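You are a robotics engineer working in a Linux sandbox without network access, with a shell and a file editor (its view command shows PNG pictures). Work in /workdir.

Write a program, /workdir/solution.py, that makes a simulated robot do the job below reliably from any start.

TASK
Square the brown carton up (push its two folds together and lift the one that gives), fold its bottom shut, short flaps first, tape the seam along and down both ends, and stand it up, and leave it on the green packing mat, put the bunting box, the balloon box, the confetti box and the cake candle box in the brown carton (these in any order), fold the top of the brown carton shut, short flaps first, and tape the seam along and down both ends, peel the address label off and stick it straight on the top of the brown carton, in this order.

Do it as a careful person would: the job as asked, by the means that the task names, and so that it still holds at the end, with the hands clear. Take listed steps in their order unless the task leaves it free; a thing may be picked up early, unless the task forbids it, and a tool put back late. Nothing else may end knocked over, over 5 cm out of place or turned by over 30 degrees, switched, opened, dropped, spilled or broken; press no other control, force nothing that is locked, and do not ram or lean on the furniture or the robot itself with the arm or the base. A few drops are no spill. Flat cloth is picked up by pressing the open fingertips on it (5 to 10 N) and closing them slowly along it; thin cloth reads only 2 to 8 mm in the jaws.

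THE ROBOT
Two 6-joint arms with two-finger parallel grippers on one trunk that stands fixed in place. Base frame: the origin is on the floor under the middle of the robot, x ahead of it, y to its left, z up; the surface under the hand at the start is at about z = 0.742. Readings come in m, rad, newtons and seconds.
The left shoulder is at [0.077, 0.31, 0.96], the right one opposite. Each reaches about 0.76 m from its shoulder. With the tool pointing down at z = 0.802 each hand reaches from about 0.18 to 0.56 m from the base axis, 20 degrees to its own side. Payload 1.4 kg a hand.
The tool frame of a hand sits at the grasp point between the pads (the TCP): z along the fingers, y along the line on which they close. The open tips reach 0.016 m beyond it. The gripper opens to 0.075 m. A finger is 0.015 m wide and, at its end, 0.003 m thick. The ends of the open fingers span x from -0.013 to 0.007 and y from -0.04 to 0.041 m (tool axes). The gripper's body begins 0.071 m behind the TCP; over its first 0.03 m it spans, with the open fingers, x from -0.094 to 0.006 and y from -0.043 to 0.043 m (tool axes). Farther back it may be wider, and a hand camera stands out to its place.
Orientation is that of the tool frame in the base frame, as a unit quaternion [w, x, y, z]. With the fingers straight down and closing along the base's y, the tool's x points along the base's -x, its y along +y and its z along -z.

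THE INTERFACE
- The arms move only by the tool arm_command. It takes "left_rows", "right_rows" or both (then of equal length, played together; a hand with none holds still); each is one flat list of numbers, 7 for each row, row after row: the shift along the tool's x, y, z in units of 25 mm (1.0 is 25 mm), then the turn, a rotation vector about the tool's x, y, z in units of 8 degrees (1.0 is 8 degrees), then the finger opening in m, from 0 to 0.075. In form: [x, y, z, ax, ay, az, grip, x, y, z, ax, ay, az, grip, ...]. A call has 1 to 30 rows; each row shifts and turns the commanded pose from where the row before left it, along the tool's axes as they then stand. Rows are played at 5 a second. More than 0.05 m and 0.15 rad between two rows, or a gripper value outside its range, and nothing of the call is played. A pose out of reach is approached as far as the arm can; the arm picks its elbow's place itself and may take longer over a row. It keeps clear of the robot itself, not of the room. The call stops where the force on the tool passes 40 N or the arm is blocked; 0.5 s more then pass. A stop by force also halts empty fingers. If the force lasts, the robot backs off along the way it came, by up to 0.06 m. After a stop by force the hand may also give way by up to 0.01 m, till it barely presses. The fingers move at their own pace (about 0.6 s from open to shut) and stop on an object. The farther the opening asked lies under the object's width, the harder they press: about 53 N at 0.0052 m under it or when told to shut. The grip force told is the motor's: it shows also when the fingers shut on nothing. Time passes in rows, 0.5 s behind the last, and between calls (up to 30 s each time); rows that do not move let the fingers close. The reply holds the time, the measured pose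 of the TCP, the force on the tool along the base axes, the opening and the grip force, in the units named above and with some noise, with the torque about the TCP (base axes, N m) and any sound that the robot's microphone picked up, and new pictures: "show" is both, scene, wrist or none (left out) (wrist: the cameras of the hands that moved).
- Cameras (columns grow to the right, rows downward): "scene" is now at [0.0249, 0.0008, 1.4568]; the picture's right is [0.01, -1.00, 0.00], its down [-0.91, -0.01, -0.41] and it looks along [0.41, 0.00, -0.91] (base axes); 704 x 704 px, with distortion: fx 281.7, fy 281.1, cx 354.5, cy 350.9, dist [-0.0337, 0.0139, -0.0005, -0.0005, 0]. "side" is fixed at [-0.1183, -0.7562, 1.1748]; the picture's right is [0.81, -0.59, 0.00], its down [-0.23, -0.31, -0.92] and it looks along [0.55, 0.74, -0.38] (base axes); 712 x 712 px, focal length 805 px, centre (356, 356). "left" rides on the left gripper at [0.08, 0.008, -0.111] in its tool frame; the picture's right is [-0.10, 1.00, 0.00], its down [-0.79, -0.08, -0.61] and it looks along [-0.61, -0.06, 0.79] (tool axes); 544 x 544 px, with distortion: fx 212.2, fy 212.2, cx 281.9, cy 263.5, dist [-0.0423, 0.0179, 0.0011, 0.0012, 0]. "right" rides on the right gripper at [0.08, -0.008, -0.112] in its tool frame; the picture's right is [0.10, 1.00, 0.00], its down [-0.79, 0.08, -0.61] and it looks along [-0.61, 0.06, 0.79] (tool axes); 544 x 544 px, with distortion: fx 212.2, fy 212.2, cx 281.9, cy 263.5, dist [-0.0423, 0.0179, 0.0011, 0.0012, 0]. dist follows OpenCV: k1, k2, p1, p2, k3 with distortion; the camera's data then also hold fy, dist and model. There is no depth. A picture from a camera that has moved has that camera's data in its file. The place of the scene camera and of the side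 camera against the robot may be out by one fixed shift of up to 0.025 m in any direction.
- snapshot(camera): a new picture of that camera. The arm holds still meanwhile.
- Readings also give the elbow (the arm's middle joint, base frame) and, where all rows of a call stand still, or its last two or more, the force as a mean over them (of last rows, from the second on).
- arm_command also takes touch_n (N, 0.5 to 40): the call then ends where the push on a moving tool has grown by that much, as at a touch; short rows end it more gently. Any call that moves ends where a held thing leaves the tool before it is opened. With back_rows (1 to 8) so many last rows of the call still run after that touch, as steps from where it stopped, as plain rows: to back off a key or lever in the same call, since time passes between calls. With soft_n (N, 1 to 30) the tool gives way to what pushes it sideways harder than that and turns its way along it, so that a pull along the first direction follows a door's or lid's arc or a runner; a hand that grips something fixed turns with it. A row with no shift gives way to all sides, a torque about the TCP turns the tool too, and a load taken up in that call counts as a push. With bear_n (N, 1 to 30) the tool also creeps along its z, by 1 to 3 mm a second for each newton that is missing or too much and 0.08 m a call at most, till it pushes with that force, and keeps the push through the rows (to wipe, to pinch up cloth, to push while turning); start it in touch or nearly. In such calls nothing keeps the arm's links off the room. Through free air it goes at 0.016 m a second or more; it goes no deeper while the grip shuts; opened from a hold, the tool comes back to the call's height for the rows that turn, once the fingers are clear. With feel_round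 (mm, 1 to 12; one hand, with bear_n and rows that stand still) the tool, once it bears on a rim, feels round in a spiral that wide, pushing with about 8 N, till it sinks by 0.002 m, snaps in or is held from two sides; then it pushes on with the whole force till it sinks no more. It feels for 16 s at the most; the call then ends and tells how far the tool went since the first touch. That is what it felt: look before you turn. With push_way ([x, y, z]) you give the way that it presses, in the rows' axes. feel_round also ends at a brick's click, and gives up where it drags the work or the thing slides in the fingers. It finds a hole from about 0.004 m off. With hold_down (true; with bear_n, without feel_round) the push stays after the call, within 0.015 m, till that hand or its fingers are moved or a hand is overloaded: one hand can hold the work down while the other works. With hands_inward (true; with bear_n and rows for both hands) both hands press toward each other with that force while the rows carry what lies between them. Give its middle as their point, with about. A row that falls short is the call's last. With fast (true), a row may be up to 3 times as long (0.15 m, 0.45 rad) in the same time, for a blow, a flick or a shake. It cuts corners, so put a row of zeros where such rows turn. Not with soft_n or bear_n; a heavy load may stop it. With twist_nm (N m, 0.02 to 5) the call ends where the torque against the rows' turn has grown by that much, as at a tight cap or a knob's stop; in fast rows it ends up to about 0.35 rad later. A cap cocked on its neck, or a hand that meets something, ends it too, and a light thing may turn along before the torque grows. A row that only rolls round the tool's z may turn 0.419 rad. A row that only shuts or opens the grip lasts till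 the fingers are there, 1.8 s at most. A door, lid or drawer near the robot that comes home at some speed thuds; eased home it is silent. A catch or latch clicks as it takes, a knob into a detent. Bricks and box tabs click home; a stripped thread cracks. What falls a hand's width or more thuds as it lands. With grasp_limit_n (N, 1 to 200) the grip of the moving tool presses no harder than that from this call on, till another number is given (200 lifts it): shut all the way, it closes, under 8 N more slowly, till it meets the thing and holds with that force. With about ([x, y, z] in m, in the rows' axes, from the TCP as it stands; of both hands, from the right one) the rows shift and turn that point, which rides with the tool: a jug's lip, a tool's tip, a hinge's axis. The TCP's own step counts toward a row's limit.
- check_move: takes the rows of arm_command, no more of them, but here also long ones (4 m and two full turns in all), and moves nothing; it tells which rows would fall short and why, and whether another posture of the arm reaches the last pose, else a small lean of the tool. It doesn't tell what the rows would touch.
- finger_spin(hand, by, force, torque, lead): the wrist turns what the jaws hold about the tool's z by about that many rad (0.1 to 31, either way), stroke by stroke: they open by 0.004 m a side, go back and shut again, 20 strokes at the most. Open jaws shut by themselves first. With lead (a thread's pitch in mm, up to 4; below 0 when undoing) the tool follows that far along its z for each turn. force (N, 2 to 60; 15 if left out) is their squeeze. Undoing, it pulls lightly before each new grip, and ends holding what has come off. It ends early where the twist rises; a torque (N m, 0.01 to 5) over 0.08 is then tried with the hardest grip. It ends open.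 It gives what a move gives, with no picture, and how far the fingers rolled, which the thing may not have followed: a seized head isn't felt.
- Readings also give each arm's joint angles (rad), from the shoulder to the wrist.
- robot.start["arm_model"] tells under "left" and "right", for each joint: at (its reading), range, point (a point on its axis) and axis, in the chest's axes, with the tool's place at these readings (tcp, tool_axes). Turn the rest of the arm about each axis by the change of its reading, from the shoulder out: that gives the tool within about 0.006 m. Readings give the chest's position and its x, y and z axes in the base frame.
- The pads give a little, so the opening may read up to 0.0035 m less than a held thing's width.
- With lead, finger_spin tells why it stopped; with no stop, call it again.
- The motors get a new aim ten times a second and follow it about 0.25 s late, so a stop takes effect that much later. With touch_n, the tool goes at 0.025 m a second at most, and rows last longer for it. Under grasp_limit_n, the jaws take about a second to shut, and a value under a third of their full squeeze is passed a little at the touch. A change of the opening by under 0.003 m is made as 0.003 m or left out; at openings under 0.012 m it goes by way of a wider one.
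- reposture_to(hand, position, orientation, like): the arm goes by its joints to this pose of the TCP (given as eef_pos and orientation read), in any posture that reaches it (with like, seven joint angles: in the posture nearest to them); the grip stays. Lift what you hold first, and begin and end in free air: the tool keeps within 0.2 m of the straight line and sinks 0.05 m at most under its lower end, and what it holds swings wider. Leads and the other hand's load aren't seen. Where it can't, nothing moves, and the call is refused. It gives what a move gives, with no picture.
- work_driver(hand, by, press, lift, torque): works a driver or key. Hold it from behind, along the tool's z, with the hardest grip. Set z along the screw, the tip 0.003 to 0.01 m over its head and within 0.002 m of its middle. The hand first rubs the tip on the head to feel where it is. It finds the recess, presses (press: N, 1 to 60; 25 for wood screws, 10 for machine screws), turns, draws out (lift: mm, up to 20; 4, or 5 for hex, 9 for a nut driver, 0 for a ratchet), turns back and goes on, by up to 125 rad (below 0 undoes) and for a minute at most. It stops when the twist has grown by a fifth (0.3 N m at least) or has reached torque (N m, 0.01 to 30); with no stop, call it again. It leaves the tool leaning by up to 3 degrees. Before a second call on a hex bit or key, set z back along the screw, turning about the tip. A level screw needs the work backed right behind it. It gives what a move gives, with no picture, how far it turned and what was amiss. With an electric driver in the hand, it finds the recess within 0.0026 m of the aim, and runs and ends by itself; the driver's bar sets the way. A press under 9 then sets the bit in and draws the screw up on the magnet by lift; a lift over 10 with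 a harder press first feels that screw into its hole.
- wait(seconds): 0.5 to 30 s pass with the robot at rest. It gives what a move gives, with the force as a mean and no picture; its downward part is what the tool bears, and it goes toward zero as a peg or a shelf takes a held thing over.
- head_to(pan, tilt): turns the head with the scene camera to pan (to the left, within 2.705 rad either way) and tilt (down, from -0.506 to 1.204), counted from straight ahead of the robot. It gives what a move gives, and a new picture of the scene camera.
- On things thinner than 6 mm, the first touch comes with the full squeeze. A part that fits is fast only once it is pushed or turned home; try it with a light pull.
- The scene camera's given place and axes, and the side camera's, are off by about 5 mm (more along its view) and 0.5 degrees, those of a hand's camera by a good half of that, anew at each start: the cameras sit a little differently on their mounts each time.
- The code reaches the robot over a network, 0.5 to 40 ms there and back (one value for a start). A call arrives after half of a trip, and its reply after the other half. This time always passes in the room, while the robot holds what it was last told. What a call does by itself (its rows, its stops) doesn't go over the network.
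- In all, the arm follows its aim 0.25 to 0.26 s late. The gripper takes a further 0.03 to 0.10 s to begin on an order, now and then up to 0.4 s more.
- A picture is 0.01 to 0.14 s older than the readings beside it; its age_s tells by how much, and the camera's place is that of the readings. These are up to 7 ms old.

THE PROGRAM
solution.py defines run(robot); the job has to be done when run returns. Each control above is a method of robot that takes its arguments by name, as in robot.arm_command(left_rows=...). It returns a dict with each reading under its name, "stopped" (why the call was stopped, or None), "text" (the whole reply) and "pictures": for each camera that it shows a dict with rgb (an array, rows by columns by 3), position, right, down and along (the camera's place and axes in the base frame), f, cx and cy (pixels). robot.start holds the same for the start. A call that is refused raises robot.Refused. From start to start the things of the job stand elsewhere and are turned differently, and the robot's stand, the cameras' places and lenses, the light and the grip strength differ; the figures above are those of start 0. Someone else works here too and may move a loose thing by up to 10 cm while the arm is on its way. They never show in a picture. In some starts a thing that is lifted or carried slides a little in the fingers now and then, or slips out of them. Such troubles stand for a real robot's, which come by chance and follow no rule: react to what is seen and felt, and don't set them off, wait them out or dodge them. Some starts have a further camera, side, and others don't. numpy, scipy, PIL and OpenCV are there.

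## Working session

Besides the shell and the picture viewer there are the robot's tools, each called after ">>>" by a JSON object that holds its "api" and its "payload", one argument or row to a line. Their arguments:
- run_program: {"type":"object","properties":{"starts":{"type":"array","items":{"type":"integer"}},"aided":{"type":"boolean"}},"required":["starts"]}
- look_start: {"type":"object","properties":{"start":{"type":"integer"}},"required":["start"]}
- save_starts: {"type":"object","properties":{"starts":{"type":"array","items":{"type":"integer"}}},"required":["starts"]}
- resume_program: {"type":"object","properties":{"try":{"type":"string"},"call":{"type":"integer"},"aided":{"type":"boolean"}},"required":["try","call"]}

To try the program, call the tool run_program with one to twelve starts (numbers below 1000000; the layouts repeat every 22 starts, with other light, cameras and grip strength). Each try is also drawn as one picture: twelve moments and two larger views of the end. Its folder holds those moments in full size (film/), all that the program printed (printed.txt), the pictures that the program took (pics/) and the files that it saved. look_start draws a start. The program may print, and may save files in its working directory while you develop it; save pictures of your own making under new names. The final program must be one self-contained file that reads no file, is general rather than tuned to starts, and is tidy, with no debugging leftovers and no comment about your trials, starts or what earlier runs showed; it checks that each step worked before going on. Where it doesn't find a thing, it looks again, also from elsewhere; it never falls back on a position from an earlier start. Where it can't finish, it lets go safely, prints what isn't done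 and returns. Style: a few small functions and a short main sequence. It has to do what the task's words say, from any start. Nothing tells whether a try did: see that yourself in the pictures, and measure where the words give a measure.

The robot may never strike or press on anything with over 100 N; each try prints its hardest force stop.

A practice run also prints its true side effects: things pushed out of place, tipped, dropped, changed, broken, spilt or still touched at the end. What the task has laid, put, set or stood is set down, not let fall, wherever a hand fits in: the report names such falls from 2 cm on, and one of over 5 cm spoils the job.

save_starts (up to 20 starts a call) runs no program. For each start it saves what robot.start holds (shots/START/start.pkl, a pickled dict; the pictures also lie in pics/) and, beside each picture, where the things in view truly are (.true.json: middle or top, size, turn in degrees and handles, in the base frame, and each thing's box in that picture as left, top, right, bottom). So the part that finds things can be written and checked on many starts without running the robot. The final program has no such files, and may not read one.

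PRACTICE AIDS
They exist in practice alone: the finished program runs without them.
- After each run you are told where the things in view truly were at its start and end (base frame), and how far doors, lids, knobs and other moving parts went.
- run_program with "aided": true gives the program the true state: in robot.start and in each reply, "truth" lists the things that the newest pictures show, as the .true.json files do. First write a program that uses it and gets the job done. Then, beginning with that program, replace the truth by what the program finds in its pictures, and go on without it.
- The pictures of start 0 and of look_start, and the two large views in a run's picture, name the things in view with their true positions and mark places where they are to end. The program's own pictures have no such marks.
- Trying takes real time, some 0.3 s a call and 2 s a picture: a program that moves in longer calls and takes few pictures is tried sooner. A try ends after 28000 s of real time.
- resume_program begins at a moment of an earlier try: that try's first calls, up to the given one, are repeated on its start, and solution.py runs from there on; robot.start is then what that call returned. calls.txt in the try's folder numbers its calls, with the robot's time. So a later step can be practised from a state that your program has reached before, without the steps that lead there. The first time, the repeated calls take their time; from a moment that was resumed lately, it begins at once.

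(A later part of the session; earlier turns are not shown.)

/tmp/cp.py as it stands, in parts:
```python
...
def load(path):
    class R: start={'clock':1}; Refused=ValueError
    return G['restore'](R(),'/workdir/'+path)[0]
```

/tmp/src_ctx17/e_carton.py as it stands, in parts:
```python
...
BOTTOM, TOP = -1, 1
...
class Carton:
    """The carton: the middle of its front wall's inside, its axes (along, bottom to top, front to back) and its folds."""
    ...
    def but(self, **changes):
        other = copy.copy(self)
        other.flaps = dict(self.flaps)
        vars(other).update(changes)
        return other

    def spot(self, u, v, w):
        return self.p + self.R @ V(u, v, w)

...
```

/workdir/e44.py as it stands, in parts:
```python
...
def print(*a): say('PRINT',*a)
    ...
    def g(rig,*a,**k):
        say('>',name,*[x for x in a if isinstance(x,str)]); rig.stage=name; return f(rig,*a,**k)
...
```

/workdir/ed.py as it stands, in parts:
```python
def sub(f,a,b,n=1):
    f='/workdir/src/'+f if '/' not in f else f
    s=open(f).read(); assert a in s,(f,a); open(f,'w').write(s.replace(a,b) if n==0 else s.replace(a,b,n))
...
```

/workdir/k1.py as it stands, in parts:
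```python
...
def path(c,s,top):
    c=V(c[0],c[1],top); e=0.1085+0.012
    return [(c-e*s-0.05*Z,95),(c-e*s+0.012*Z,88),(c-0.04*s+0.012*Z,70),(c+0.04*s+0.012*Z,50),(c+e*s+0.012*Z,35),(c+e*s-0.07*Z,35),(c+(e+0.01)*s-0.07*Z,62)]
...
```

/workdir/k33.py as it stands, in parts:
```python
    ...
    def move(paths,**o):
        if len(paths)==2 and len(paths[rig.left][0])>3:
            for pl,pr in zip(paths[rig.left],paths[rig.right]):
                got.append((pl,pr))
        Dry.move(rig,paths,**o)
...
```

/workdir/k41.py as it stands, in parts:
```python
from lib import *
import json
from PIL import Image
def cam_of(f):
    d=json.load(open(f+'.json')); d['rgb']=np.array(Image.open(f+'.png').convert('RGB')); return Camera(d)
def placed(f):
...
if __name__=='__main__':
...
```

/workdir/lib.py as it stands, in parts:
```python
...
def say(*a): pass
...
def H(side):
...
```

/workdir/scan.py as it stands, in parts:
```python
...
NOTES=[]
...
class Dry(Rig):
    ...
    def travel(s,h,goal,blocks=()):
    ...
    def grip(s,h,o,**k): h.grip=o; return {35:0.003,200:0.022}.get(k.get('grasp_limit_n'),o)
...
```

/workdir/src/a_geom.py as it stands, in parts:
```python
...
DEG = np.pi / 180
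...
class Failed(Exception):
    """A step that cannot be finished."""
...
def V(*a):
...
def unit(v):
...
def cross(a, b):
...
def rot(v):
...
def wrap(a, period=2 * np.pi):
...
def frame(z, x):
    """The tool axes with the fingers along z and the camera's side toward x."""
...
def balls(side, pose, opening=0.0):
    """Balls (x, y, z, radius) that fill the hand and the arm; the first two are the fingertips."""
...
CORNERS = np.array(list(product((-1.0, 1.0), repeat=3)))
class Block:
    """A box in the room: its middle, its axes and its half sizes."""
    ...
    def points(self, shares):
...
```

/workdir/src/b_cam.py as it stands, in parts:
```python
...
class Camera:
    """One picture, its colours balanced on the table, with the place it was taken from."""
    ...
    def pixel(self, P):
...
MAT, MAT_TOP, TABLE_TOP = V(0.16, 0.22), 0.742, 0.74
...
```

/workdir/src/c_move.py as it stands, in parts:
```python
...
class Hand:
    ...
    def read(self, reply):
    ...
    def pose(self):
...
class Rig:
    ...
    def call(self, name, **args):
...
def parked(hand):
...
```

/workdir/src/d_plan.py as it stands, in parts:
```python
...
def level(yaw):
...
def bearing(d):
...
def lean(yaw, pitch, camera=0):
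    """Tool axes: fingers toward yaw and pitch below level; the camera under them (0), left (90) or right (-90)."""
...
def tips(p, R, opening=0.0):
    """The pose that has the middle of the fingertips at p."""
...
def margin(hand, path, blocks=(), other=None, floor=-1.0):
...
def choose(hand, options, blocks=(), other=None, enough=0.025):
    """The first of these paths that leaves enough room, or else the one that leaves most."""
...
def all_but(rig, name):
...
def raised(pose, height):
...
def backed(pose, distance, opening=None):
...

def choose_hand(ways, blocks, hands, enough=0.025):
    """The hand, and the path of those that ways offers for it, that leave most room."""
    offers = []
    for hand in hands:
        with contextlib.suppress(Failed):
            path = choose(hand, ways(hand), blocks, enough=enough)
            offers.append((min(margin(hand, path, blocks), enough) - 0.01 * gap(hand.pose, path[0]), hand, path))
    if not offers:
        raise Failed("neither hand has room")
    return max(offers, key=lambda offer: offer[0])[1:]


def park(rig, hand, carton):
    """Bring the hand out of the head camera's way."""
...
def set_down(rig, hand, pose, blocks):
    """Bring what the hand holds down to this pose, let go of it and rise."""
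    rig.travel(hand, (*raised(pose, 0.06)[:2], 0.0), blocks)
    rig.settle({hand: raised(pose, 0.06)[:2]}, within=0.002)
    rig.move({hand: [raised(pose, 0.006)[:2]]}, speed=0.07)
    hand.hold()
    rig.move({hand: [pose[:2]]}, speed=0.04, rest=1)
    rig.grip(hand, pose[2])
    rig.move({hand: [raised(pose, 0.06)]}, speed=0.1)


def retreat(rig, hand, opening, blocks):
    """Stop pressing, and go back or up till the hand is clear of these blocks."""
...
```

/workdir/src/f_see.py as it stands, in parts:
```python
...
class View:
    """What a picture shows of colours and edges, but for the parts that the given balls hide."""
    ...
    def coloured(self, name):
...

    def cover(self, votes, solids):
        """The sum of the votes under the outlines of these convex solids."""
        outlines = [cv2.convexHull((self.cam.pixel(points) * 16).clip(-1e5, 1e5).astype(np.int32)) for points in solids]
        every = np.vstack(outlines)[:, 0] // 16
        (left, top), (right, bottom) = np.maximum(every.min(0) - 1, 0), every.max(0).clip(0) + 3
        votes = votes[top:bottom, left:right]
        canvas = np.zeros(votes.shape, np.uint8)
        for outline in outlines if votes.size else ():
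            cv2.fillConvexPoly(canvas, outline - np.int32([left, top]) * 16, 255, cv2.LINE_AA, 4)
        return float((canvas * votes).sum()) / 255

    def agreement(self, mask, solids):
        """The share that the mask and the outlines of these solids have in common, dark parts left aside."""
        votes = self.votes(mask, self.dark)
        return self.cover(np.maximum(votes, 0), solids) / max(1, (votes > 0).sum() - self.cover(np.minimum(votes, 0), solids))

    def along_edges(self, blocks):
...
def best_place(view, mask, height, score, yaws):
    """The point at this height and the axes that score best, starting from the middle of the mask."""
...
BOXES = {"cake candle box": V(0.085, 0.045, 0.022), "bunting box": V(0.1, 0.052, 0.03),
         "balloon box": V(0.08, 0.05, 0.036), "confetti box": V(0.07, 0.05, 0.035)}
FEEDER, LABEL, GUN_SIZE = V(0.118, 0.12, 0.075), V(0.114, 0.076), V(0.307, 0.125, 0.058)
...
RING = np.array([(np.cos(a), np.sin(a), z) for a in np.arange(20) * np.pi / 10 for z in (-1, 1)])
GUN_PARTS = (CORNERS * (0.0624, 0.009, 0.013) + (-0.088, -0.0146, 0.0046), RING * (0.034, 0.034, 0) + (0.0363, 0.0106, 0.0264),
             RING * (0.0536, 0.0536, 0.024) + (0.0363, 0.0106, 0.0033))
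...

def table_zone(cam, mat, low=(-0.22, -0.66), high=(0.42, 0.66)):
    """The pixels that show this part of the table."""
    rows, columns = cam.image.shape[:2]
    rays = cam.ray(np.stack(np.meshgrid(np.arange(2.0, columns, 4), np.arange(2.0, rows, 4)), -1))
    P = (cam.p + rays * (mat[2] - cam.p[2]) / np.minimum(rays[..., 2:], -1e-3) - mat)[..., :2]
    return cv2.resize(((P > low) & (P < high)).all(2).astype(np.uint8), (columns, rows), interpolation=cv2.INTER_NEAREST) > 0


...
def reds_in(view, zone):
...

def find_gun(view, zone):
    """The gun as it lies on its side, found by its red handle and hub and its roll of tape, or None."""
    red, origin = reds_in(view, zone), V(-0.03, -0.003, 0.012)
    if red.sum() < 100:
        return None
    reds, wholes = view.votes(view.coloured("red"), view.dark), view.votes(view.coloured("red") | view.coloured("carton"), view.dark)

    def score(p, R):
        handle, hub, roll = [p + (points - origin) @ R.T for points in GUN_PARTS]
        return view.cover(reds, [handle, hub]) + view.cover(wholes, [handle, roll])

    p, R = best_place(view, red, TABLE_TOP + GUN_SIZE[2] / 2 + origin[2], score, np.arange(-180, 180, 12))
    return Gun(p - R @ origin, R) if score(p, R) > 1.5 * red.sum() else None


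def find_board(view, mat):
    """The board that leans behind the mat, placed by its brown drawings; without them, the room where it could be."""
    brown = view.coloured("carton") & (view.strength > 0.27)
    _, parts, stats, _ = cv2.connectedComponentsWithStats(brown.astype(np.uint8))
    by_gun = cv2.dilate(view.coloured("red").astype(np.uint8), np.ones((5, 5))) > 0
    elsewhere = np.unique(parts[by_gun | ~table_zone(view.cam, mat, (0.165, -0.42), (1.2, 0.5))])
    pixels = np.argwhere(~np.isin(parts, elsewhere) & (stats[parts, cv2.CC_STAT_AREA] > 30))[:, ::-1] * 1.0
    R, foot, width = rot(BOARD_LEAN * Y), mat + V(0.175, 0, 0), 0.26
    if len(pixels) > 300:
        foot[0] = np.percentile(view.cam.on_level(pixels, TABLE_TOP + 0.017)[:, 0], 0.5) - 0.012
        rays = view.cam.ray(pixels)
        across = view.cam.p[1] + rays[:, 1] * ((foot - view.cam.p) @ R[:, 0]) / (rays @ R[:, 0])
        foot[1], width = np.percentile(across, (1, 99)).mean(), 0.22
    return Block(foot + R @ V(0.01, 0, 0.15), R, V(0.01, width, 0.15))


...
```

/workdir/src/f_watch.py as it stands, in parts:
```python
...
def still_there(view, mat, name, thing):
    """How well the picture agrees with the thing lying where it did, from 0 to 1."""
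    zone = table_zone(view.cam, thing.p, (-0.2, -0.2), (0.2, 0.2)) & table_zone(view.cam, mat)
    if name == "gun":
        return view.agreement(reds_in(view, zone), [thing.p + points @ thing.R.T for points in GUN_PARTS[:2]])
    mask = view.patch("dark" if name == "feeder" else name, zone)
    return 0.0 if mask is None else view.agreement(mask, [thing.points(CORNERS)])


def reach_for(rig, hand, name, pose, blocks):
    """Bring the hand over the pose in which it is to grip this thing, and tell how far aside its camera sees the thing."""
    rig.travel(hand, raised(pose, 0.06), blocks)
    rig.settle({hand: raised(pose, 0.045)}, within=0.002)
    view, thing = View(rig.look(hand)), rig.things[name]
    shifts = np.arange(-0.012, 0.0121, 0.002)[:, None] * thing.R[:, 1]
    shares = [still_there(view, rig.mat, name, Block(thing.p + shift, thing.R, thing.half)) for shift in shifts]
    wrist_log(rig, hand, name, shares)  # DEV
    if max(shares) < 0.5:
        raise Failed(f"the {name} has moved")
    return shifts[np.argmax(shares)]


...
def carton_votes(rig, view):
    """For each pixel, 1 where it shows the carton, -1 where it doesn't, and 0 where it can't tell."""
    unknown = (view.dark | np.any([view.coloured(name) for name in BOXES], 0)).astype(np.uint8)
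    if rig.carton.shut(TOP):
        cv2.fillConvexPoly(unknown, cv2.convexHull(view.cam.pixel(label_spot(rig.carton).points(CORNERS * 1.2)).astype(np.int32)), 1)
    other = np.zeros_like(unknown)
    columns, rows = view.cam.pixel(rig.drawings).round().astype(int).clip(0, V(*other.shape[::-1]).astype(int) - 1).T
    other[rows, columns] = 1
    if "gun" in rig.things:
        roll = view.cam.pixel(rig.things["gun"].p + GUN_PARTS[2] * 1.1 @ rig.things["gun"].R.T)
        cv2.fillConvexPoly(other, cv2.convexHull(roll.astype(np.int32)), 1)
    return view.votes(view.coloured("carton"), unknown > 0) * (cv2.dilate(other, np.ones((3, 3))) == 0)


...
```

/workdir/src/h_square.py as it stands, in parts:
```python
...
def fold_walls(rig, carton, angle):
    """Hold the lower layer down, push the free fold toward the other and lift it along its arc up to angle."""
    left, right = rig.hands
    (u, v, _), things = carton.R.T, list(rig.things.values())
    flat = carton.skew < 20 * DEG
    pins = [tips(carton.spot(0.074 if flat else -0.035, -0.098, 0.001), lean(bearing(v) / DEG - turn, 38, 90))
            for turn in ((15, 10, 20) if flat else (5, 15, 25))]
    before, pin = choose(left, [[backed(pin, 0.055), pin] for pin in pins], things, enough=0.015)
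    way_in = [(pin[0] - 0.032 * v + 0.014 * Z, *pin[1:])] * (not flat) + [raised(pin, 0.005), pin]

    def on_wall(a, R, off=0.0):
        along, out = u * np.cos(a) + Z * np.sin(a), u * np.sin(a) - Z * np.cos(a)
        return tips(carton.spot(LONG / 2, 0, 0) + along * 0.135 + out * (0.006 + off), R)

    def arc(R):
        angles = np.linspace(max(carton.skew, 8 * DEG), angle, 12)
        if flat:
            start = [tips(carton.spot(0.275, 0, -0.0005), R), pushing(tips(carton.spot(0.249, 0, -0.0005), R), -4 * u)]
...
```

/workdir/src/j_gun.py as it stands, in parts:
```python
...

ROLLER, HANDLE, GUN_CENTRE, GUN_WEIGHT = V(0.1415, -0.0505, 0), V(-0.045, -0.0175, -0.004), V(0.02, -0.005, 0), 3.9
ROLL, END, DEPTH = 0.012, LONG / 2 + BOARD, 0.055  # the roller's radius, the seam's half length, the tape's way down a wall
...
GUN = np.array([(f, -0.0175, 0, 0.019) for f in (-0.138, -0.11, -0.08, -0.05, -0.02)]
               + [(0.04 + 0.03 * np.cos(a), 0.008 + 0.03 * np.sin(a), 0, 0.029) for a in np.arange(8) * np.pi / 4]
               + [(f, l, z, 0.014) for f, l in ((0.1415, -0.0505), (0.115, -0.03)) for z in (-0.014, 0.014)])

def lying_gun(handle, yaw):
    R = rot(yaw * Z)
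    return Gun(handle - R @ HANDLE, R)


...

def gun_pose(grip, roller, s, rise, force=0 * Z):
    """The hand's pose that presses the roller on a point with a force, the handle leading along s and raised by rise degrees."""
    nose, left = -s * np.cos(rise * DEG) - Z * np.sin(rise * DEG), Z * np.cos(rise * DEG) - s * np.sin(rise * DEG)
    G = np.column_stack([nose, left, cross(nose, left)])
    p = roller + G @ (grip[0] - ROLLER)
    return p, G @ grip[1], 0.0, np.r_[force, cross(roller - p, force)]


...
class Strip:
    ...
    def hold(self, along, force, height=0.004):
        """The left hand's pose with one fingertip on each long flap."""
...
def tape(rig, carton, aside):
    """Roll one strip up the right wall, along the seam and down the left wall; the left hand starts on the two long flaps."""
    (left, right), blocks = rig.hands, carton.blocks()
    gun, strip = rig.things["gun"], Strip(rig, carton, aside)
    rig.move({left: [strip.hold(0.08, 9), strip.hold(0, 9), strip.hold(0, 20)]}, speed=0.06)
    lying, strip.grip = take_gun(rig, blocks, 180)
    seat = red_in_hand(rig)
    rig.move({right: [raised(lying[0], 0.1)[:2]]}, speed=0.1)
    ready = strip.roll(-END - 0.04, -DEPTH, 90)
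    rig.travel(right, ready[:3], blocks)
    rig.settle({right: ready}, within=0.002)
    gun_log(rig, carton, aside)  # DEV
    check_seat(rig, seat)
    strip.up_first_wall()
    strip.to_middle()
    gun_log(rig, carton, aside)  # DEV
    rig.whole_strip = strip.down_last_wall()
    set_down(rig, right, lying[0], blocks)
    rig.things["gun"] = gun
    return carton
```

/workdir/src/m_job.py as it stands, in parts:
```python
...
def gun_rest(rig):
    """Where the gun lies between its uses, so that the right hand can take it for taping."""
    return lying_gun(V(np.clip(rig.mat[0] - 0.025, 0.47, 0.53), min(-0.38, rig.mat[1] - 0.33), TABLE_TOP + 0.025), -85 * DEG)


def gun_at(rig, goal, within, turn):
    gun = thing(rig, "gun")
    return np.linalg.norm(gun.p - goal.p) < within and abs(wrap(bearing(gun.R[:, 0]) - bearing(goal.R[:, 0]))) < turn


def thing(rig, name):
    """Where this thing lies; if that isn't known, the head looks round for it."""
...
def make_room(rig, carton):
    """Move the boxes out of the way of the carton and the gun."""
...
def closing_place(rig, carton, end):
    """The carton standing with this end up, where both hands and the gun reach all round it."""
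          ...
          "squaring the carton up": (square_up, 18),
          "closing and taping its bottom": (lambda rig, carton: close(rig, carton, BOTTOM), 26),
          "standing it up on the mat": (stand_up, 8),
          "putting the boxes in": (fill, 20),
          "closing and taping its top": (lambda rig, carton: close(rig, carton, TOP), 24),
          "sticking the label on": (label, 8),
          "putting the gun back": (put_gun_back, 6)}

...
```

View /workdir/m.png

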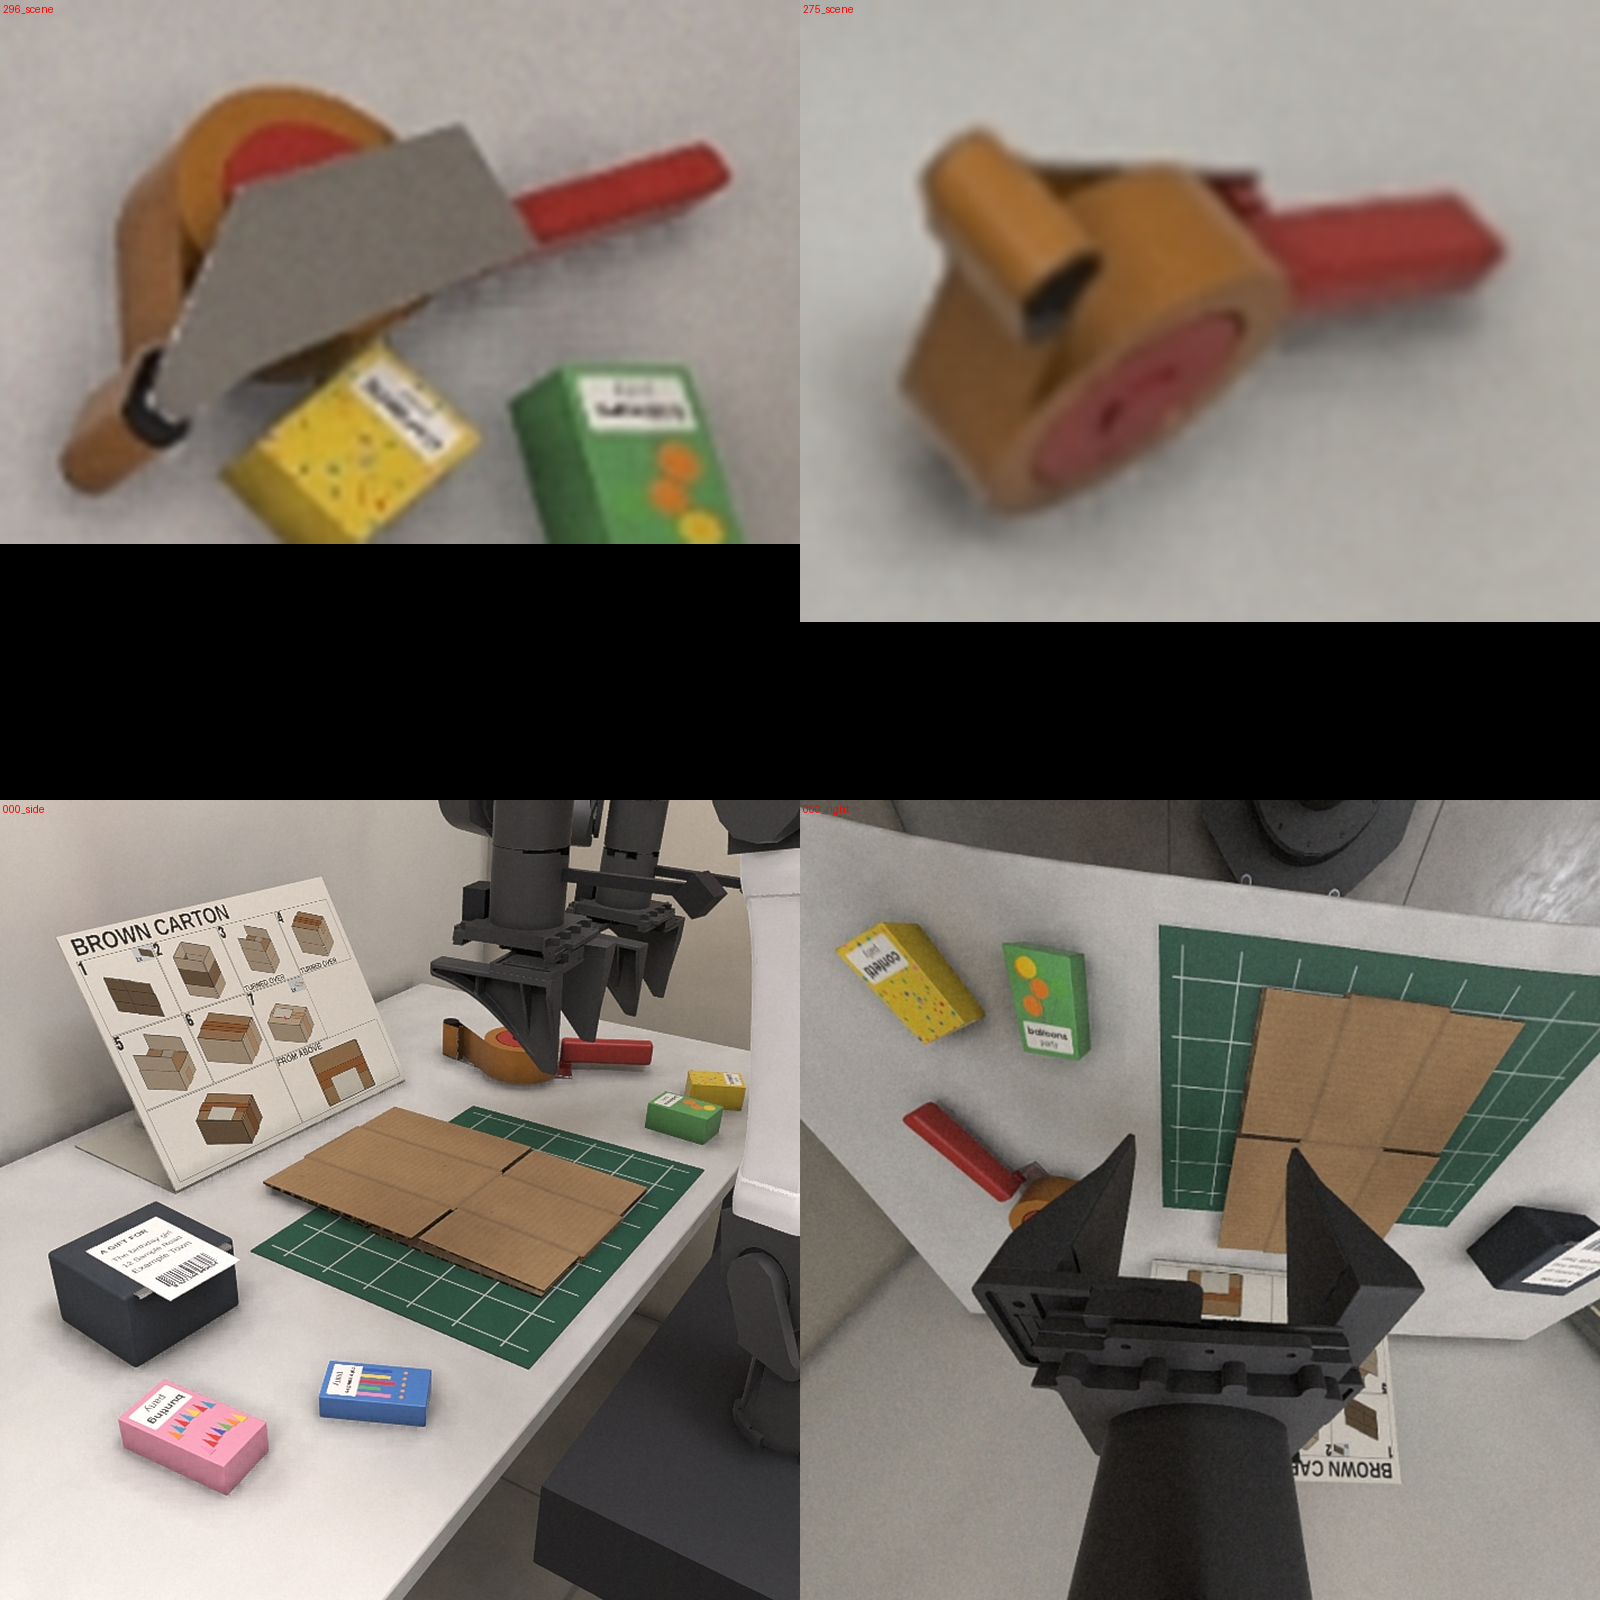

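```bash
cd /workdir && cp -r src /tmp/src_104 && cat > /tmp/p1.py <<'E'
import sys; sys.path.insert(0,'/workdir')
from ed import sub
F='src/f_see.py'
sub(F,'''    def cover(self, votes, solids):
        """The sum of the votes under the outlines of these convex solids."""
        outlines = [cv2.convexHull((self.cam.pixel(points) * 16).clip(-1e5, 1e5).astype(np.int32)) for points in solids]
''','''    def cover(self, votes, solids, hiding=()):
        """The sum of the votes under the outlines of these convex solids, but for what the hiding ones cover."""
        outlines = [cv2.convexHull((self.cam.pixel(points) * 16).clip(-1e5, 1e5).astype(np.int32)) for points in (*solids, *hiding)]
''')
sub(F,'''        for outline in outlines if votes.size else ():
            cv2.fillConvexPoly(canvas, outline - np.int32([left, top]) * 16, 255, cv2.LINE_AA, 4)
''','''        for n, outline in enumerate(outlines if votes.size else ()):
            cv2.fillConvexPoly(canvas, outline - np.int32([left, top]) * 16, 255 * (n < len(solids)), cv2.LINE_AA, 4)
''')
sub(F,'''    def agreement(self, mask, solids):
        """The share that the mask and the outlines of these solids have in common, dark parts left aside."""
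        votes = self.votes(mask, self.dark)
        return self.cover(np.maximum(votes, 0), solids) / max(1, (votes > 0).sum() - self.cover(np.minimum(votes, 0), solids))
''','''    def agreement(self, mask, solids, hiding=()):
        """The share that the mask and the outlines of these solids have in common, dark parts left aside."""
        votes = self.votes(mask, self.dark)
        inside, amiss = (self.cover(np.maximum(sign * votes, 0), solids, hiding) for sign in (1, -1))
        return inside / max(1, (votes > 0).sum() + amiss)
''')
s=open(F).read()
a=s.index('GUN_PARTS = (CORNERS'); b=s.index('def table_zone')
s=s[:a]+'''BAR = CORNERS * (0.0624, 0.009, 0.013) + (-0.088, -0.0146, 0.0046)
HUB, TAPE = (RING * size + (0.0363, 0.0106, z) for size, z in (((0.034, 0.034, 0), 0.0264), ((0.0536, 0.0536, 0.024), 0.0033)))
PLATE = np.array([(x, y, -0.028) for x, y in ((-0.037, 0.015), (-0.037, -0.04), (0.137, -0.056), (0.137, -0.043), (0.062, 0.015))])
HANDLE = V(-0.045, -0.0175, -0.004)
# With the gun on the table and rolled so far about its length: how far its nose points up, and how high its middle is.
GUN_RESTS = {0: (0, 0.029), 40: (4, 0.05), 90: (6, 0.047), 180: (0, 0.027), 270: (22, 0.049), 320: (15, 0.046)}


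class Gun(Block):
    """The tape gun: x from the handle to the nose, y toward the roll of tape, z from the side plate to the hub."""

    def __init__(self, p, R):
        super().__init__(p, R, GUN_SIZE / 2)
        self.handle, self.yaw = p + R @ HANDLE, np.arctan2(R[1, 0], R[0, 0])
        self.roll = round(np.arctan2(R[2, 1], R[2, 2]) / (90 * DEG)) % 4 * 90
        self.parts = [Block(p + R @ V(-0.088, -0.0175, 0), R, (0.066, 0.02, 0.022)),
                      Block(p + R @ V(0.036, 0.01, 0), R, (0.054, 0.054, 0.029)),
                      Block(p + R @ V(0.11, -0.035, 0), R, (0.045, 0.028, 0.029))]

    def clearance(self, balls):
        return min(part.clearance(balls) for part in self.parts)


def lying_gun(handle, yaw, roll=0):
    """The gun on the table with its handle over this spot."""
    tilt, height = GUN_RESTS[roll]
    R = rot(yaw * Z) @ rot(-tilt * DEG * Y) @ rot(roll * DEG * X)
    return Gun(V(*(handle - R @ HANDLE)[:2], TABLE_TOP + height), R)


def gun_shapes(cam, p, R):
    """For the gun at this pose: its red parts, its handle with the tape, and what hides them from the camera."""
    behind = int((cam.p - p) @ R[:, 2] < 0)
    bar, hub, roll, plate = (p + points @ R.T for points in (BAR, HUB - 0.047 * behind * Z, TAPE, PLATE))
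    return [bar, hub], [bar, roll], [plate] * behind


'''+s[b:]
a=s.index('def find_gun'); b=s.index('def find_board')
s=s[:a]+'''def find_gun(view, zone):
    """The gun, on whichever side it lies, found by its red handle and hub and its roll of tape, or None."""
    red = reds_in(view, zone)
    if red.sum() < 60:
        return None
    reds, wholes = view.votes(view.coloured("red"), view.dark), view.votes(view.coloured("red") | view.coloured("carton"), view.dark)

    def score(p, R):
        red_parts, whole, hiding = gun_shapes(view.cam, p, R)
        return view.cover(reds, red_parts, hiding) + view.cover(wholes, whole, hiding)

    def fit(roll, along):
        rest, origin = lying_gun(0 * Z, 0, roll), V(along, -0.003, 0.012 * (roll == 0))
        p, R = best_place(view, red, (rest.p + rest.R @ origin)[2], lambda p, R: score(p - R @ rest.R @ origin, R @ rest.R),
                          np.arange(-180, 180, 12))
        return p - R @ rest.R @ origin, R @ rest.R

    best = max([fit(0, -0.03), *(fit(roll, along) for roll in (90, 180, 270) for along in (-0.04, -0.08))], key=lambda pose: score(*pose))
    return Gun(*best) if score(*best) > 1.5 * red.sum() else None


'''+s[b:]
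open(F,'w').write(s)

F='src/f_watch.py'
sub(F,'''        return view.agreement(reds_in(view, zone), [thing.p + points @ thing.R.T for points in GUN_PARTS[:2]])
''','''        red_parts, _, hiding = gun_shapes(view.cam, thing.p, thing.R)
        return view.agreement(reds_in(view, zone), red_parts, hiding)
''')
sub(F,'''[:, None] * thing.R[:, 1]''','''[:, None] * unit(cross(Z, thing.R[:, 0]))''')
sub(F,'''GUN_PARTS[2] * 1.1 @''','''TAPE * 1.1 @''')

F='src/j_gun.py'
s=open(F).read()
s=s.replace('ROLLER, HANDLE, GUN_CENTRE, GUN_WEIGHT = V(0.1415, -0.0505, 0), V(-0.045, -0.0175, -0.004), V(0.02, -0.005, 0), 3.9','ROLLER, GUN_CENTRE, GUN_WEIGHT = V(0.1415, -0.0505, 0), V(0.02, -0.005, 0), 3.9')
a=s.index('def lying_gun'); b=s.index('def gun_pose')
s=s[:a]+'''def gun_balls(p, R):
    return np.column_stack([p + GUN[:, :3] @ R.T, GUN[:, 3]])


def handle_width(gun):
    return 0.03 if gun.roll % 180 else 0.022


def gun_grips(gun):
    """Ways to grip the handle from above that keep the hand off the roll of tape, as poses in the gun's own frame."""
    slopes = [(0, pitch) for pitch in (90, 80, 70, 60, 50)] + [(180, pitch) for pitch in (90, 80, 70, 60, 52)]
    grips = [(V(-0.07 - 0.03 * (facing and pitch < 65), HANDLE[1], 0), rot(-gun.roll * DEG * X) @ lean(facing, pitch)) for facing, pitch in slopes]
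    return [(p, R) for p, R in grips if gun.parts[1].clearance(balls("right", (gun.p + gun.R @ p, gun.R @ R), 0.036)[:33]) > -0.002]


def plan_gun(rig, blocks, grips, places):
    """The right hand's poses as it takes the gun by one of these grips, and as it lays it down at one of these places."""
    hand, gun, around = rig.right, rig.things["gun"], all_but(rig, "gun") + blocks

    def ways(spare):
        for place, (p, R) in product(places, grips):
            pick, put = ((g.p + g.R @ p, g.R @ R, handle_width(gun) + spare) for g in (gun, place))
            yield [pick, put, raised(pick, 0.06), leaving(put)]

    wide, narrow = (choose(hand, ways(spare), around, enough=0.015) for spare in (0.028, 0.014))
    return (wide if margin(hand, wide, around) > min(0.005, margin(hand, narrow, around) - 0.001) else narrow)[:2]


def take_gun(rig, blocks, pose):
    """Grip the gun's handle at this pose and lift it; tells where the hand then sits in the gun's frame."""
    hand, gun = rig.right, rig.things["gun"]
    pick = (pose[0] + reach_for(rig, hand, "gun", pose, blocks), *pose[1:])
    rig.move({hand: [raised(pick, 0.038), pick]}, speed=0.08, rest=1)
    say('   handle', gun.roll, rig.grip(hand, 0.0, grasp_limit_n=200)) if gun.roll else 0  # DEV
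    if abs(rig.grip(hand, 0.0, grasp_limit_n=200) - handle_width(gun)) > (0.007 if gun.roll else 0.004):
        raise Failed("the fingers missed the gun's handle")
    p, R = V(*pose[0][:2], hand.pose[0][2]), pose[1]
    del rig.things["gun"]
    hand.hold(gun_balls((gun.p - p) @ R, R.T @ gun.R), GUN_WEIGHT, (gun.p + gun.R @ GUN_CENTRE - p) @ R, pose)
    return (p - gun.p) @ gun.R, gun.R.T @ R


def red_in_hand(rig):
    """The largest red patch that the right hand's camera sees."""
    view = View(Camera(rig.call("snapshot", camera="right")["pictures"]["right"]))
    patch = view.patch("red", True)
    return ~view.bare if patch is None else patch


def check_seat(rig, seat):
    """Make sure that the hand's camera still sees the gun's hub where it saw it first."""
    now = red_in_hand(rig)
    say('   seat %.3f' % ((now & seat).sum() / max(1, (now | seat).sum())), seat.sum(), now.sum())  # DEV
    if (now & seat).sum() <= 0.9 * (now | seat).sum():
        raise Failed("the gun has slid in the fingers")


def stopovers(rig, blocks, goal):
    """Free places near goal where the gun can be laid on its way there, rolled on toward its right side."""
    roll, around = {0: 0, 90: 40, 180: 270, 270: 320}[rig.things["gun"].roll], all_but(rig, "gun") + blocks
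    places = [lying_gun(goal.handle + V(x, y, 0), goal.yaw + turn * DEG, roll) for turn in sorted(range(-150, 181, 30), key=abs)
              for x, y in product((0, 0.05, -0.05, 0.1), (0, 0.05, -0.05))]
    return [place for place in places if min(block.clearance(gun_balls(place.p, place.R)) for block in around) > 0.025
            and (abs(place.points(CORNERS) - rig.mat - 0.15 * X)[:, :2] < (0.34, 0.68)).all()]


def move_gun(rig, carton, goal):
    """Lay the gun like goal or, where no one grip will do for that, a step nearer to it."""
    gun, blocks = rig.things["gun"], carton.blocks()
    try:
        pick, put = plan_gun(rig, blocks, gun_grips(gun), [] if gun.roll else [goal])
    except Failed:
        pick, put = plan_gun(rig, blocks, gun_grips(gun), stopovers(rig, blocks, goal))
    take_gun(rig, blocks, pick)
    rig.move({rig.right: [raised(pick, 0.06)[:2]]}, speed=0.08)
    set_down(rig, rig.right, put, blocks)
    turn = put[1] @ pick[1].T
    laid = Gun(put[0] + turn @ (gun.p - pick[0]), turn @ gun.R)
    rig.things["gun"] = lying_gun(laid.handle, laid.yaw, laid.roll)
    return carton


'''+s[b:]
open(F,'w').write(s)
sub(F,'''    lying, strip.grip = take_gun(rig, blocks, 180)
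    seat = red_in_hand(rig)
    rig.move({right: [raised(lying[0], 0.1)[:2]]}, speed=0.1)
''','''    lying = plan_gun(rig, blocks, [(HANDLE, lean(180, 90))], [gun])[0]
    strip.grip = take_gun(rig, blocks, lying)
    seat = red_in_hand(rig)
    rig.move({right: [raised(lying, 0.1)[:2]]}, speed=0.1)
''')
sub(F,'set_down(rig, right, lying[0], blocks)','set_down(rig, right, lying, blocks)')
sub(F,'Grip the gun\'s handle at this pose and lift it; tells','Grip the gun\'s handle at this pose; tells')

F='src/d_plan.py'
sub(F,'''def choose_hand(''','''def leaving(pose):
    """Where open fingers go to get off a thing: up, or back where one of them lies under it."""
    return raised(pose, 0.06) if abs(pose[1][2, 1]) < 0.3 else backed(pose, 0.06)


def choose_hand(''')
sub(F,'''    rig.move({hand: [raised(pose, 0.06)]}, speed=0.1)


def retreat''','''    rig.move({hand: [leaving(pose)]}, speed=0.1)


def retreat''')

F='src/m_job.py'
sub(F,'TABLE_TOP + 0.025), -85 * DEG)','0), -85 * DEG)')
sub(F,'''    return np.linalg.norm(gun.p - goal.p) < within and abs(wrap(bearing(gun.R[:, 0]) - bearing(goal.R[:, 0]))) < turn''','''    return gun.roll == 0 and np.linalg.norm(gun.p - goal.p) < within and abs(wrap(gun.yaw - goal.yaw)) < turn''')
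sub(F,'BOTTOM), 26)','BOTTOM), 34)'); sub(F,'TOP), 24)','TOP), 32)'); sub(F,'(put_gun_back, 6)','(put_gun_back, 10)')

F='src/h_square.py'
sub(F,'''    pins = [tips(carton.spot(0.074 if flat else -0.035, -0.098, 0.001), lean(bearing(v) / DEG - turn, 38, 90))
            for turn in ((15, 10, 20) if flat else (5, 15, 25))]
    before, pin = choose(left, [[backed(pin, 0.055), pin] for pin in pins], things, enough=0.015)
    way_in = [(pin[0] - 0.032 * v + 0.014 * Z, *pin[1:])] * (not flat) + [raised(pin, 0.005), pin]
''','''    pins = [tips(carton.spot(0.074 if flat else -0.035, -0.098, 0.001), lean(bearing(v) / DEG - turn, pitch, 90))
            for pitch in (38, 41, 44) for turn in ((15, 10, 20) if flat else (5, 15, 25))]
    ways = [[backed(pin, 0.055), *[(pin[0] - 0.032 * v + 0.014 * Z, *pin[1:])] * (not flat), raised(pin, 0.005), pin] for pin in pins]
    before, *way_in = choose(left, ways, things, enough=0.015)
    pin = way_in[-1]
''')
E
python3 /tmp/p1.py && cat > k42.py <<'E'
from k41 import *
import time,glob
from multiprocessing import Pool
def one(a):
    f,truth=a
    cam,mat=placed(f); v=View(cam); t=time.time(); g=find_gun(v,table_zone(cam,mat))
    if g is None: return f+' none'
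    return '%s roll %d p %s yaw %.0f still %.2f %.1fs'%(f,g.roll,g.p,g.yaw/DEG,still_there(v,mat,'gun',g),time.time()-t)+' | %s'%(truth,)
L=[('runs/104_start66/pics/296_scene','.407 -.447 109'),('runs/104_start63/pics/275_scene','.594 -.421 116'),('runs/104_start59/pics/619_scene',''),('runs/104_start66/pics/505_scene',''),('runs/104_start63/pics/473_scene','')]
for r in sorted(glob.glob('runs/104_start*')):
    L.append((sorted(glob.glob(r+'/pics/*_scene.png'))[1][:-4],''))
with Pool(2) as p:
    for r in p.imap(one,L): print(r)
E
python3 k42.py; python3 - <<'E'
import sys; sys.path.insert(0,'/workdir')
import os; os.chdir('/workdir')
from k41 import *
def hub(f):
    v=View(cam_of(f)); return v.patch('red',True)
for r,a,b in [(70,423,427),(70,474,479),(70,533,539),(58,247,251),(58,477,482)]:
    A,B=[hub('runs/104_start%d/pics/%03d_right'%(r,k)) for k in (a,b)]; print(r,a,(A&B).sum()/(A|B).sum(),A.sum())
E
```

```text
runs/104_start66/pics/296_scene roll 180 p [ 0.404 -0.449  0.767] yaw 107 still 0.62 1.5s | .407 -.447 109
runs/104_start63/pics/275_scene roll 270 p [ 0.582 -0.41   0.789] yaw 118 still 0.73 1.2s | .594 -.421 116
runs/104_start59/pics/619_scene roll 0 p [ 0.594 -0.251  0.769] yaw -162 still 0.80 1.2s | 
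runs/104_start66/pics/505_scene roll 180 p [ 0.404 -0.449  0.767] yaw 107 still 0.62 1.2s | 
runs/104_start63/pics/473_scene roll 270 p [ 0.583 -0.41   0.789] yaw 118 still 0.70 1.1s | 
runs/104_start58/pics/002_scene roll 0 p [ 0.611 -0.327  0.769] yaw 9 still 0.87 1.2s | 
runs/104_start59/pics/002_scene roll 0 p [ 0.607 -0.277  0.769] yaw 7 still 0.83 1.1s | 
runs/104_start60/pics/002_scene roll 0 p [ 0.673 -0.487  0.769] yaw -2 still 0.89 1.1s | 
runs/104_start61/pics/002_scene roll 0 p [ 0.61  -0.288  0.769] yaw 11 still 0.89 1.1s | 
runs/104_start62/pics/002_scene roll 0 p [ 0.577 -0.389  0.769] yaw 29 still 0.93 1.1s | 
runs/104_start63/pics/002_scene roll 0 p [ 0.543 -0.441  0.769] yaw 18 still 0.86 1.3s | 
runs/104_start64/pics/002_scene roll 0 p [ 0.64  -0.389  0.769] yaw 7 still 0.90 1.7s | 
runs/104_start66/pics/002_scene roll 0 p [ 0.54  -0.441  0.769] yaw -7 still 0.89 1.3s | 
runs/104_start67/pics/002_scene roll 0 p [ 0.615 -0.381  0.769] yaw 6 still 0.87 1.4s | 
runs/104_start68/pics/002_scene roll 0 p [ 0.572 -0.385  0.769] yaw 18 still 0.90 1.2s | 
runs/104_start69/pics/002_scene roll 0 p [ 0.616 -0.275  0.769] yaw 16 still 0.91 1.2s | 
runs/104_start70/pics/002_scene roll 0 p [ 0.703 -0.237  0.769] yaw 6 still 0.81 1.2s | 
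70 423 0.9785755785804202 40570
70 474 0.9826511249661155 39959
70 533 0.9809177199626223 39940
58 247 0.9818686777456648 43600
58 477 0.982714233173961 45553
```

```bash
cd /workdir && cat > k43.py <<'E'
import lib
from k41 import *
import k41,glob
L=['runs/104_start66/pics/296_scene','runs/104_start63/pics/275_scene','runs/104_start59/pics/619_scene']+['runs/104_start%d/pics/002_scene'%k for k in (58,60,63,70)]
VS=[(View(c),m) for c,m in map(placed,L)]
from multiprocessing import Pool
def one(a):
    lib.BAR=CORNERS*a[0]+a[1]; out=[]
    for v,m in VS:
        g=find_gun(v,table_zone(v.cam,m)); out.append('%d %s %.0f %.2f'%(g.roll,(g.p[:2]*1000).round().astype(int),g.yaw/DEG,still_there(v,m,'gun',g)))
    return str(a)+'\n  '+' | '.join(out)
with Pool(2) as p:
    for r in p.imap(one,[((0.0624,0.009,0.013),(-0.088,-0.0146,0.0046)),((0.0624,0.009,0.013),(-0.09,-0.0175,0)),((0.0624,0.0095,0.0145),(-0.089,-0.016,0.001)),((0.0624,0.008,0.013),(-0.089,-0.016,0.002))]): print(r)
E
python3 k43.py; python3 k18.py
```

```text
((0.0624, 0.009, 0.013), (-0.088, -0.0146, 0.0046))
  180 [ 404 -449] 107 0.62 | 270 [ 582 -410] 118 0.73 | 0 [ 594 -251] -162 0.80 | 0 [ 611 -327] 9 0.87 | 0 [ 673 -487] -2 0.89 | 0 [ 543 -441] 18 0.86 | 0 [ 703 -237] 6 0.81
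((0.0624, 0.009, 0.013), (-0.09, -0.0175, 0))
  180 [ 404 -449] 108 0.59 | 270 [ 581 -410] 116 0.71 | 0 [ 594 -253] -164 0.82 | 0 [ 612 -327] 9 0.86 | 0 [ 674 -488] -2 0.91 | 0 [ 545 -441] 18 0.86 | 0 [ 704 -236] 6 0.79
((0.0624, 0.0095, 0.0145), (-0.089, -0.016, 0.001))
  180 [ 404 -449] 108 0.57 | 270 [ 582 -410] 118 0.69 | 0 [ 593 -252] -164 0.78 | 0 [ 612 -327] 9 0.84 | 0 [ 673 -488] -2 0.88 | 0 [ 544 -440] 17 0.83 | 0 [ 704 -237] 6 0.78
((0.0624, 0.008, 0.013), (-0.089, -0.016, 0.002))
  180 [ 404 -449] 108 0.63 | 270 [ 582 -410] 117 0.74 | 0 [ 593 -252] -163 0.83 | 0 [ 612 -327] 9 0.88 | 0 [ 673 -488] -2 0.91 | 0 [ 544 -441] 18 0.88 | 0 [ 704 -237] 6 0.82
0 [ 0.435 -0.05 ] 4s 2; 5; 6; 2; 5; 5; 1; 1
1 [0.485 0.   ] 4s 3; 5; 6; 2; 5; 5; 1; 1
2 [0.485 0.   ] 4s 2; 5; 6; 2; 5; 5; 1; 1
3 [0.435 0.1  ] 4s 2; 5; 6; 2; 5; 5; 1; 1
4 [0.585 0.1  ] 7s 4; 5; 6; 2; 5; 5; 1; 1
5 [0.435 0.   ] 4s 2; 5; 6; 2; 5; 5; 1; 1
6 [ 0.485 -0.05 ] 4s 3; 5; 6; 2; 5; 5; 1; 1
7 [0.435 0.05 ] 4s 2; 5; 6; 2; 5; 5; 1; 1
8 [0.535 0.05 ] 4s 3; 5; 6; 2; 5; 5; 1; 1
9 [ 0.535 -0.05 ] 4s 2; 5; 6; 2; 5; 5; 1; 1
10 [ 0.535 -0.05 ] 4s 3; 5; 6; 2; 5; 5; 1; 1
11 [0.535 0.05 ] 4s 1; 5; 6; 2; 5; 5; 1; 1
12 [0.485 0.1  ] 4s 3; 5; 6; 2; 5; 5; 1; 1
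13 [0.485 0.1  ] 4s 3; 5; 6; 2; 5; 5; 1; 1
14 [0.485 0.05 ] 7s 2; 5; 6; 2; 5; 5; 1; 1
15 [0.485 0.05 ] 4s 4; 5; 6; 2; 5; 5; 1; 1
16 [ 0.485 -0.1  ] 4s 3; 5; 6; 2; 5; 5; 1; 1
17 [0.485 0.1  ] 4s 3; 5; 6; 2; 5; 5; 1; 1
18 [0.435 0.   ] 4s 1; 6; 6; 2; 5; 5; 1; 1
19 [ 0.435 -0.05 ] 4s 2; 5; 6; 2; 5; 5; 1; 1
20 [0.485 0.   ] 4s 1; 5; 6; 2; 5; 5; 1; 1
21 [0.485 0.05 ] 4s 2; 5; 6; 2; 5; 5; 1; 1
```

```bash
cd /workdir && cat > k44.py <<'E'
from k41 import *
ims=[]
for f,box in [('runs/104_start66/pics/296_scene',(475,290,600,375)),('runs/104_start63/pics/275_scene',(455,235,545,305))]:
    cam,mat=placed(f); v=View(cam); z=table_zone(cam,mat); g=find_gun(v,z); im=cam.rgb.copy(); im[reds_in(v,z)]=(0,0,255); im[v.dark]=(0,255,0)
    im=cv2.resize(im[box[1]:box[3],box[0]:box[2]],None,fx=6,fy=6,interpolation=cv2.INTER_NEAREST)
    r,w,h=gun_shapes(cam,g.p,g.R)
    for s in r+w+h: cv2.polylines(im,[cv2.convexHull(((cam.pixel(s)+0.5-box[:2])*6).astype(np.int32))],True,(255,255,0))
    ims.append(cv2.resize(im,(750,510)))
Image.fromarray(np.hstack(ims)).save('m.png')
E
python3 k44.py
cat > k45.py <<'E'
from scan import *
import pickle,sys,traceback,time
from multiprocessing import Pool
LAY=pickle.load(open('LAY.pkl','rb')); lib.reach_for=lambda rig,h,n,p,b:(rig.travel(h,raised(p,0.06),b),np.zeros(3))[1]
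Dry.routes=True
_sd=lib.set_down
def sd(rig,h,p,b): rig.last=p; _sd(rig,h,p,b)
lib.set_down=sd
Dry.grip=lambda s,h,o,**k:(setattr(h,'grip',o),0.0235 if k.get('grasp_limit_n')==200 else o)[1]
def settle_boxes(rig):
    for nm in BOXES:
        if nm not in rig.things and nm not in rig.stowed: p,R=rig.last[:2]; rig.things[nm]=Block(V(*p[:2],0.74+BOXES[nm][2]/2),rot(bearing(cross(R[:,1],Z))*Z),BOXES[nm]/2)
def one(seed):
    rnd=np.random.default_rng(seed); i=seed%22
    d=LAY[i]; rig=Dry(d['mat']); rig.things={k:(lib.Feeder if k=="feeder" else Block)(*b) if k!="gun" else lib.Gun(*b[:2]) for k,b in d['things'].items()}; rig.gun_home=rig.things['gun']; rig.stowed={}; rig.troubled=rig.peels=0; c=Carton(*d['carton']); t0=time.time()
    rig.routes=False
    while lib.make_room(rig,c) is not None: settle_boxes(rig)
    rig.routes=True
    for h in rig.hands: h.aim=h.reading=parked(h)
    c=lib.closing_place(rig,c.but(skew=90*DEG),BOTTOM)
    while True:
        yaw=rnd.normal(100,55)*DEG; nose=V(0.5,-0.25,0)+rnd.normal(0,0.04,3); roll=[0,90,180,270][(seed//22+seed)%4]
        g=lying_gun(nose-level(yaw)*0.19,yaw,roll)
        if min(b.clearance(gun_balls(g.p,g.R)) for b in all_but(rig,'gun')+c.blocks())>-0.003 and g.handle[0]>rig.mat[0]-0.17: break
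    rig.things['gun']=g; out=[]; rig.troubled=1
    try:
        for k in range(9):
            g=rig.things['gun']; out.append('%d(%.2f %.2f %.0f)'%(g.roll,*g.handle[:2],g.yaw/DEG)); NOTES.clear()
            if rig.troubled and lib.make_room(rig,c): settle_boxes(rig); out.append('box'); rig.troubled=0
            elif lib.gun_at(rig,lib.gun_rest(rig),0.02,8*DEG): out.append('OK'); break
            else:
                try: lib.move_gun(rig,c,lib.gun_rest(rig)); rig.troubled=0
                except Failed as e:
                    if rig.troubled or 'gun' not in rig.things: raise
                    rig.troubled=1; out.append('retry')
                out+=['[%.0f %s]'%(v*1000,t) for v,t in NOTES[-2:-1]]
            for h in rig.hands: park(rig,h,c)
        else: out.append('LOOP')
    except Failed as e: out.append('FAIL %s %s %s'%(e,[f.name for f in traceback.extract_tb(sys.exc_info()[2])][2:],NOTES[-1:]))
    return '%d mat %.3f %.0fs '%(seed,d['mat'][0],time.time()-t0)+' '.join(out)
with Pool(2) as p:
    for r in p.imap(one,[int(a) for a in sys.argv[1:]] or range(44)): print(r,flush=True)
E
python3 k45.py
```

```text
multiprocessing.pool.RemoteTraceback: 
"""
Traceback (most recent call last):
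  File "/workdir/k45.py", line 17, in one
    while lib.make_room(rig,c) is not None: settle_boxes(rig)
          ~~~~~~~~~~~~~^^^^^^^
  File "/workdir/src/m_job.py", line 41, in make_room
    return set_aside(rig, carton, hand_for(rig, name), name, reserved)
  File "/workdir/src/k_boxes.py", line 104, in set_aside
    take_box(rig, hand, name, pick, carton.blocks())
    ~~~~~~~~^^^^^^^^^^^^^^^^^^^^^^^^^^^^^^^^^^^^^^^^
  File "/workdir/src/k_boxes.py", line 24, in take_box
    check_grip(hand, name)
    ~~~~~~~~~~^^^^^^^^^^^^
  File "/workdir/src/k_boxes.py", line 34, in check_grip
    raise Failed(f"the {name} isn't in the fingers")
lib.Failed: the balloon box isn't in the fingers
"""

The above exception was the direct cause of the following exception:

Traceback (most recent call last):
  File "/workdir/k45.py", line 42, in <module>
    for r in p.imap(one,[int(a) for a in sys.argv[1:]] or range(44)): print(r,flush=True)
             ~~~~~~^^^^^^^^^^^^^^^^^^^^^^^^^^^^^^^^^^^^^^^^^^^^^^^^^
lib.Failed: the balloon box isn't in the fingers
```

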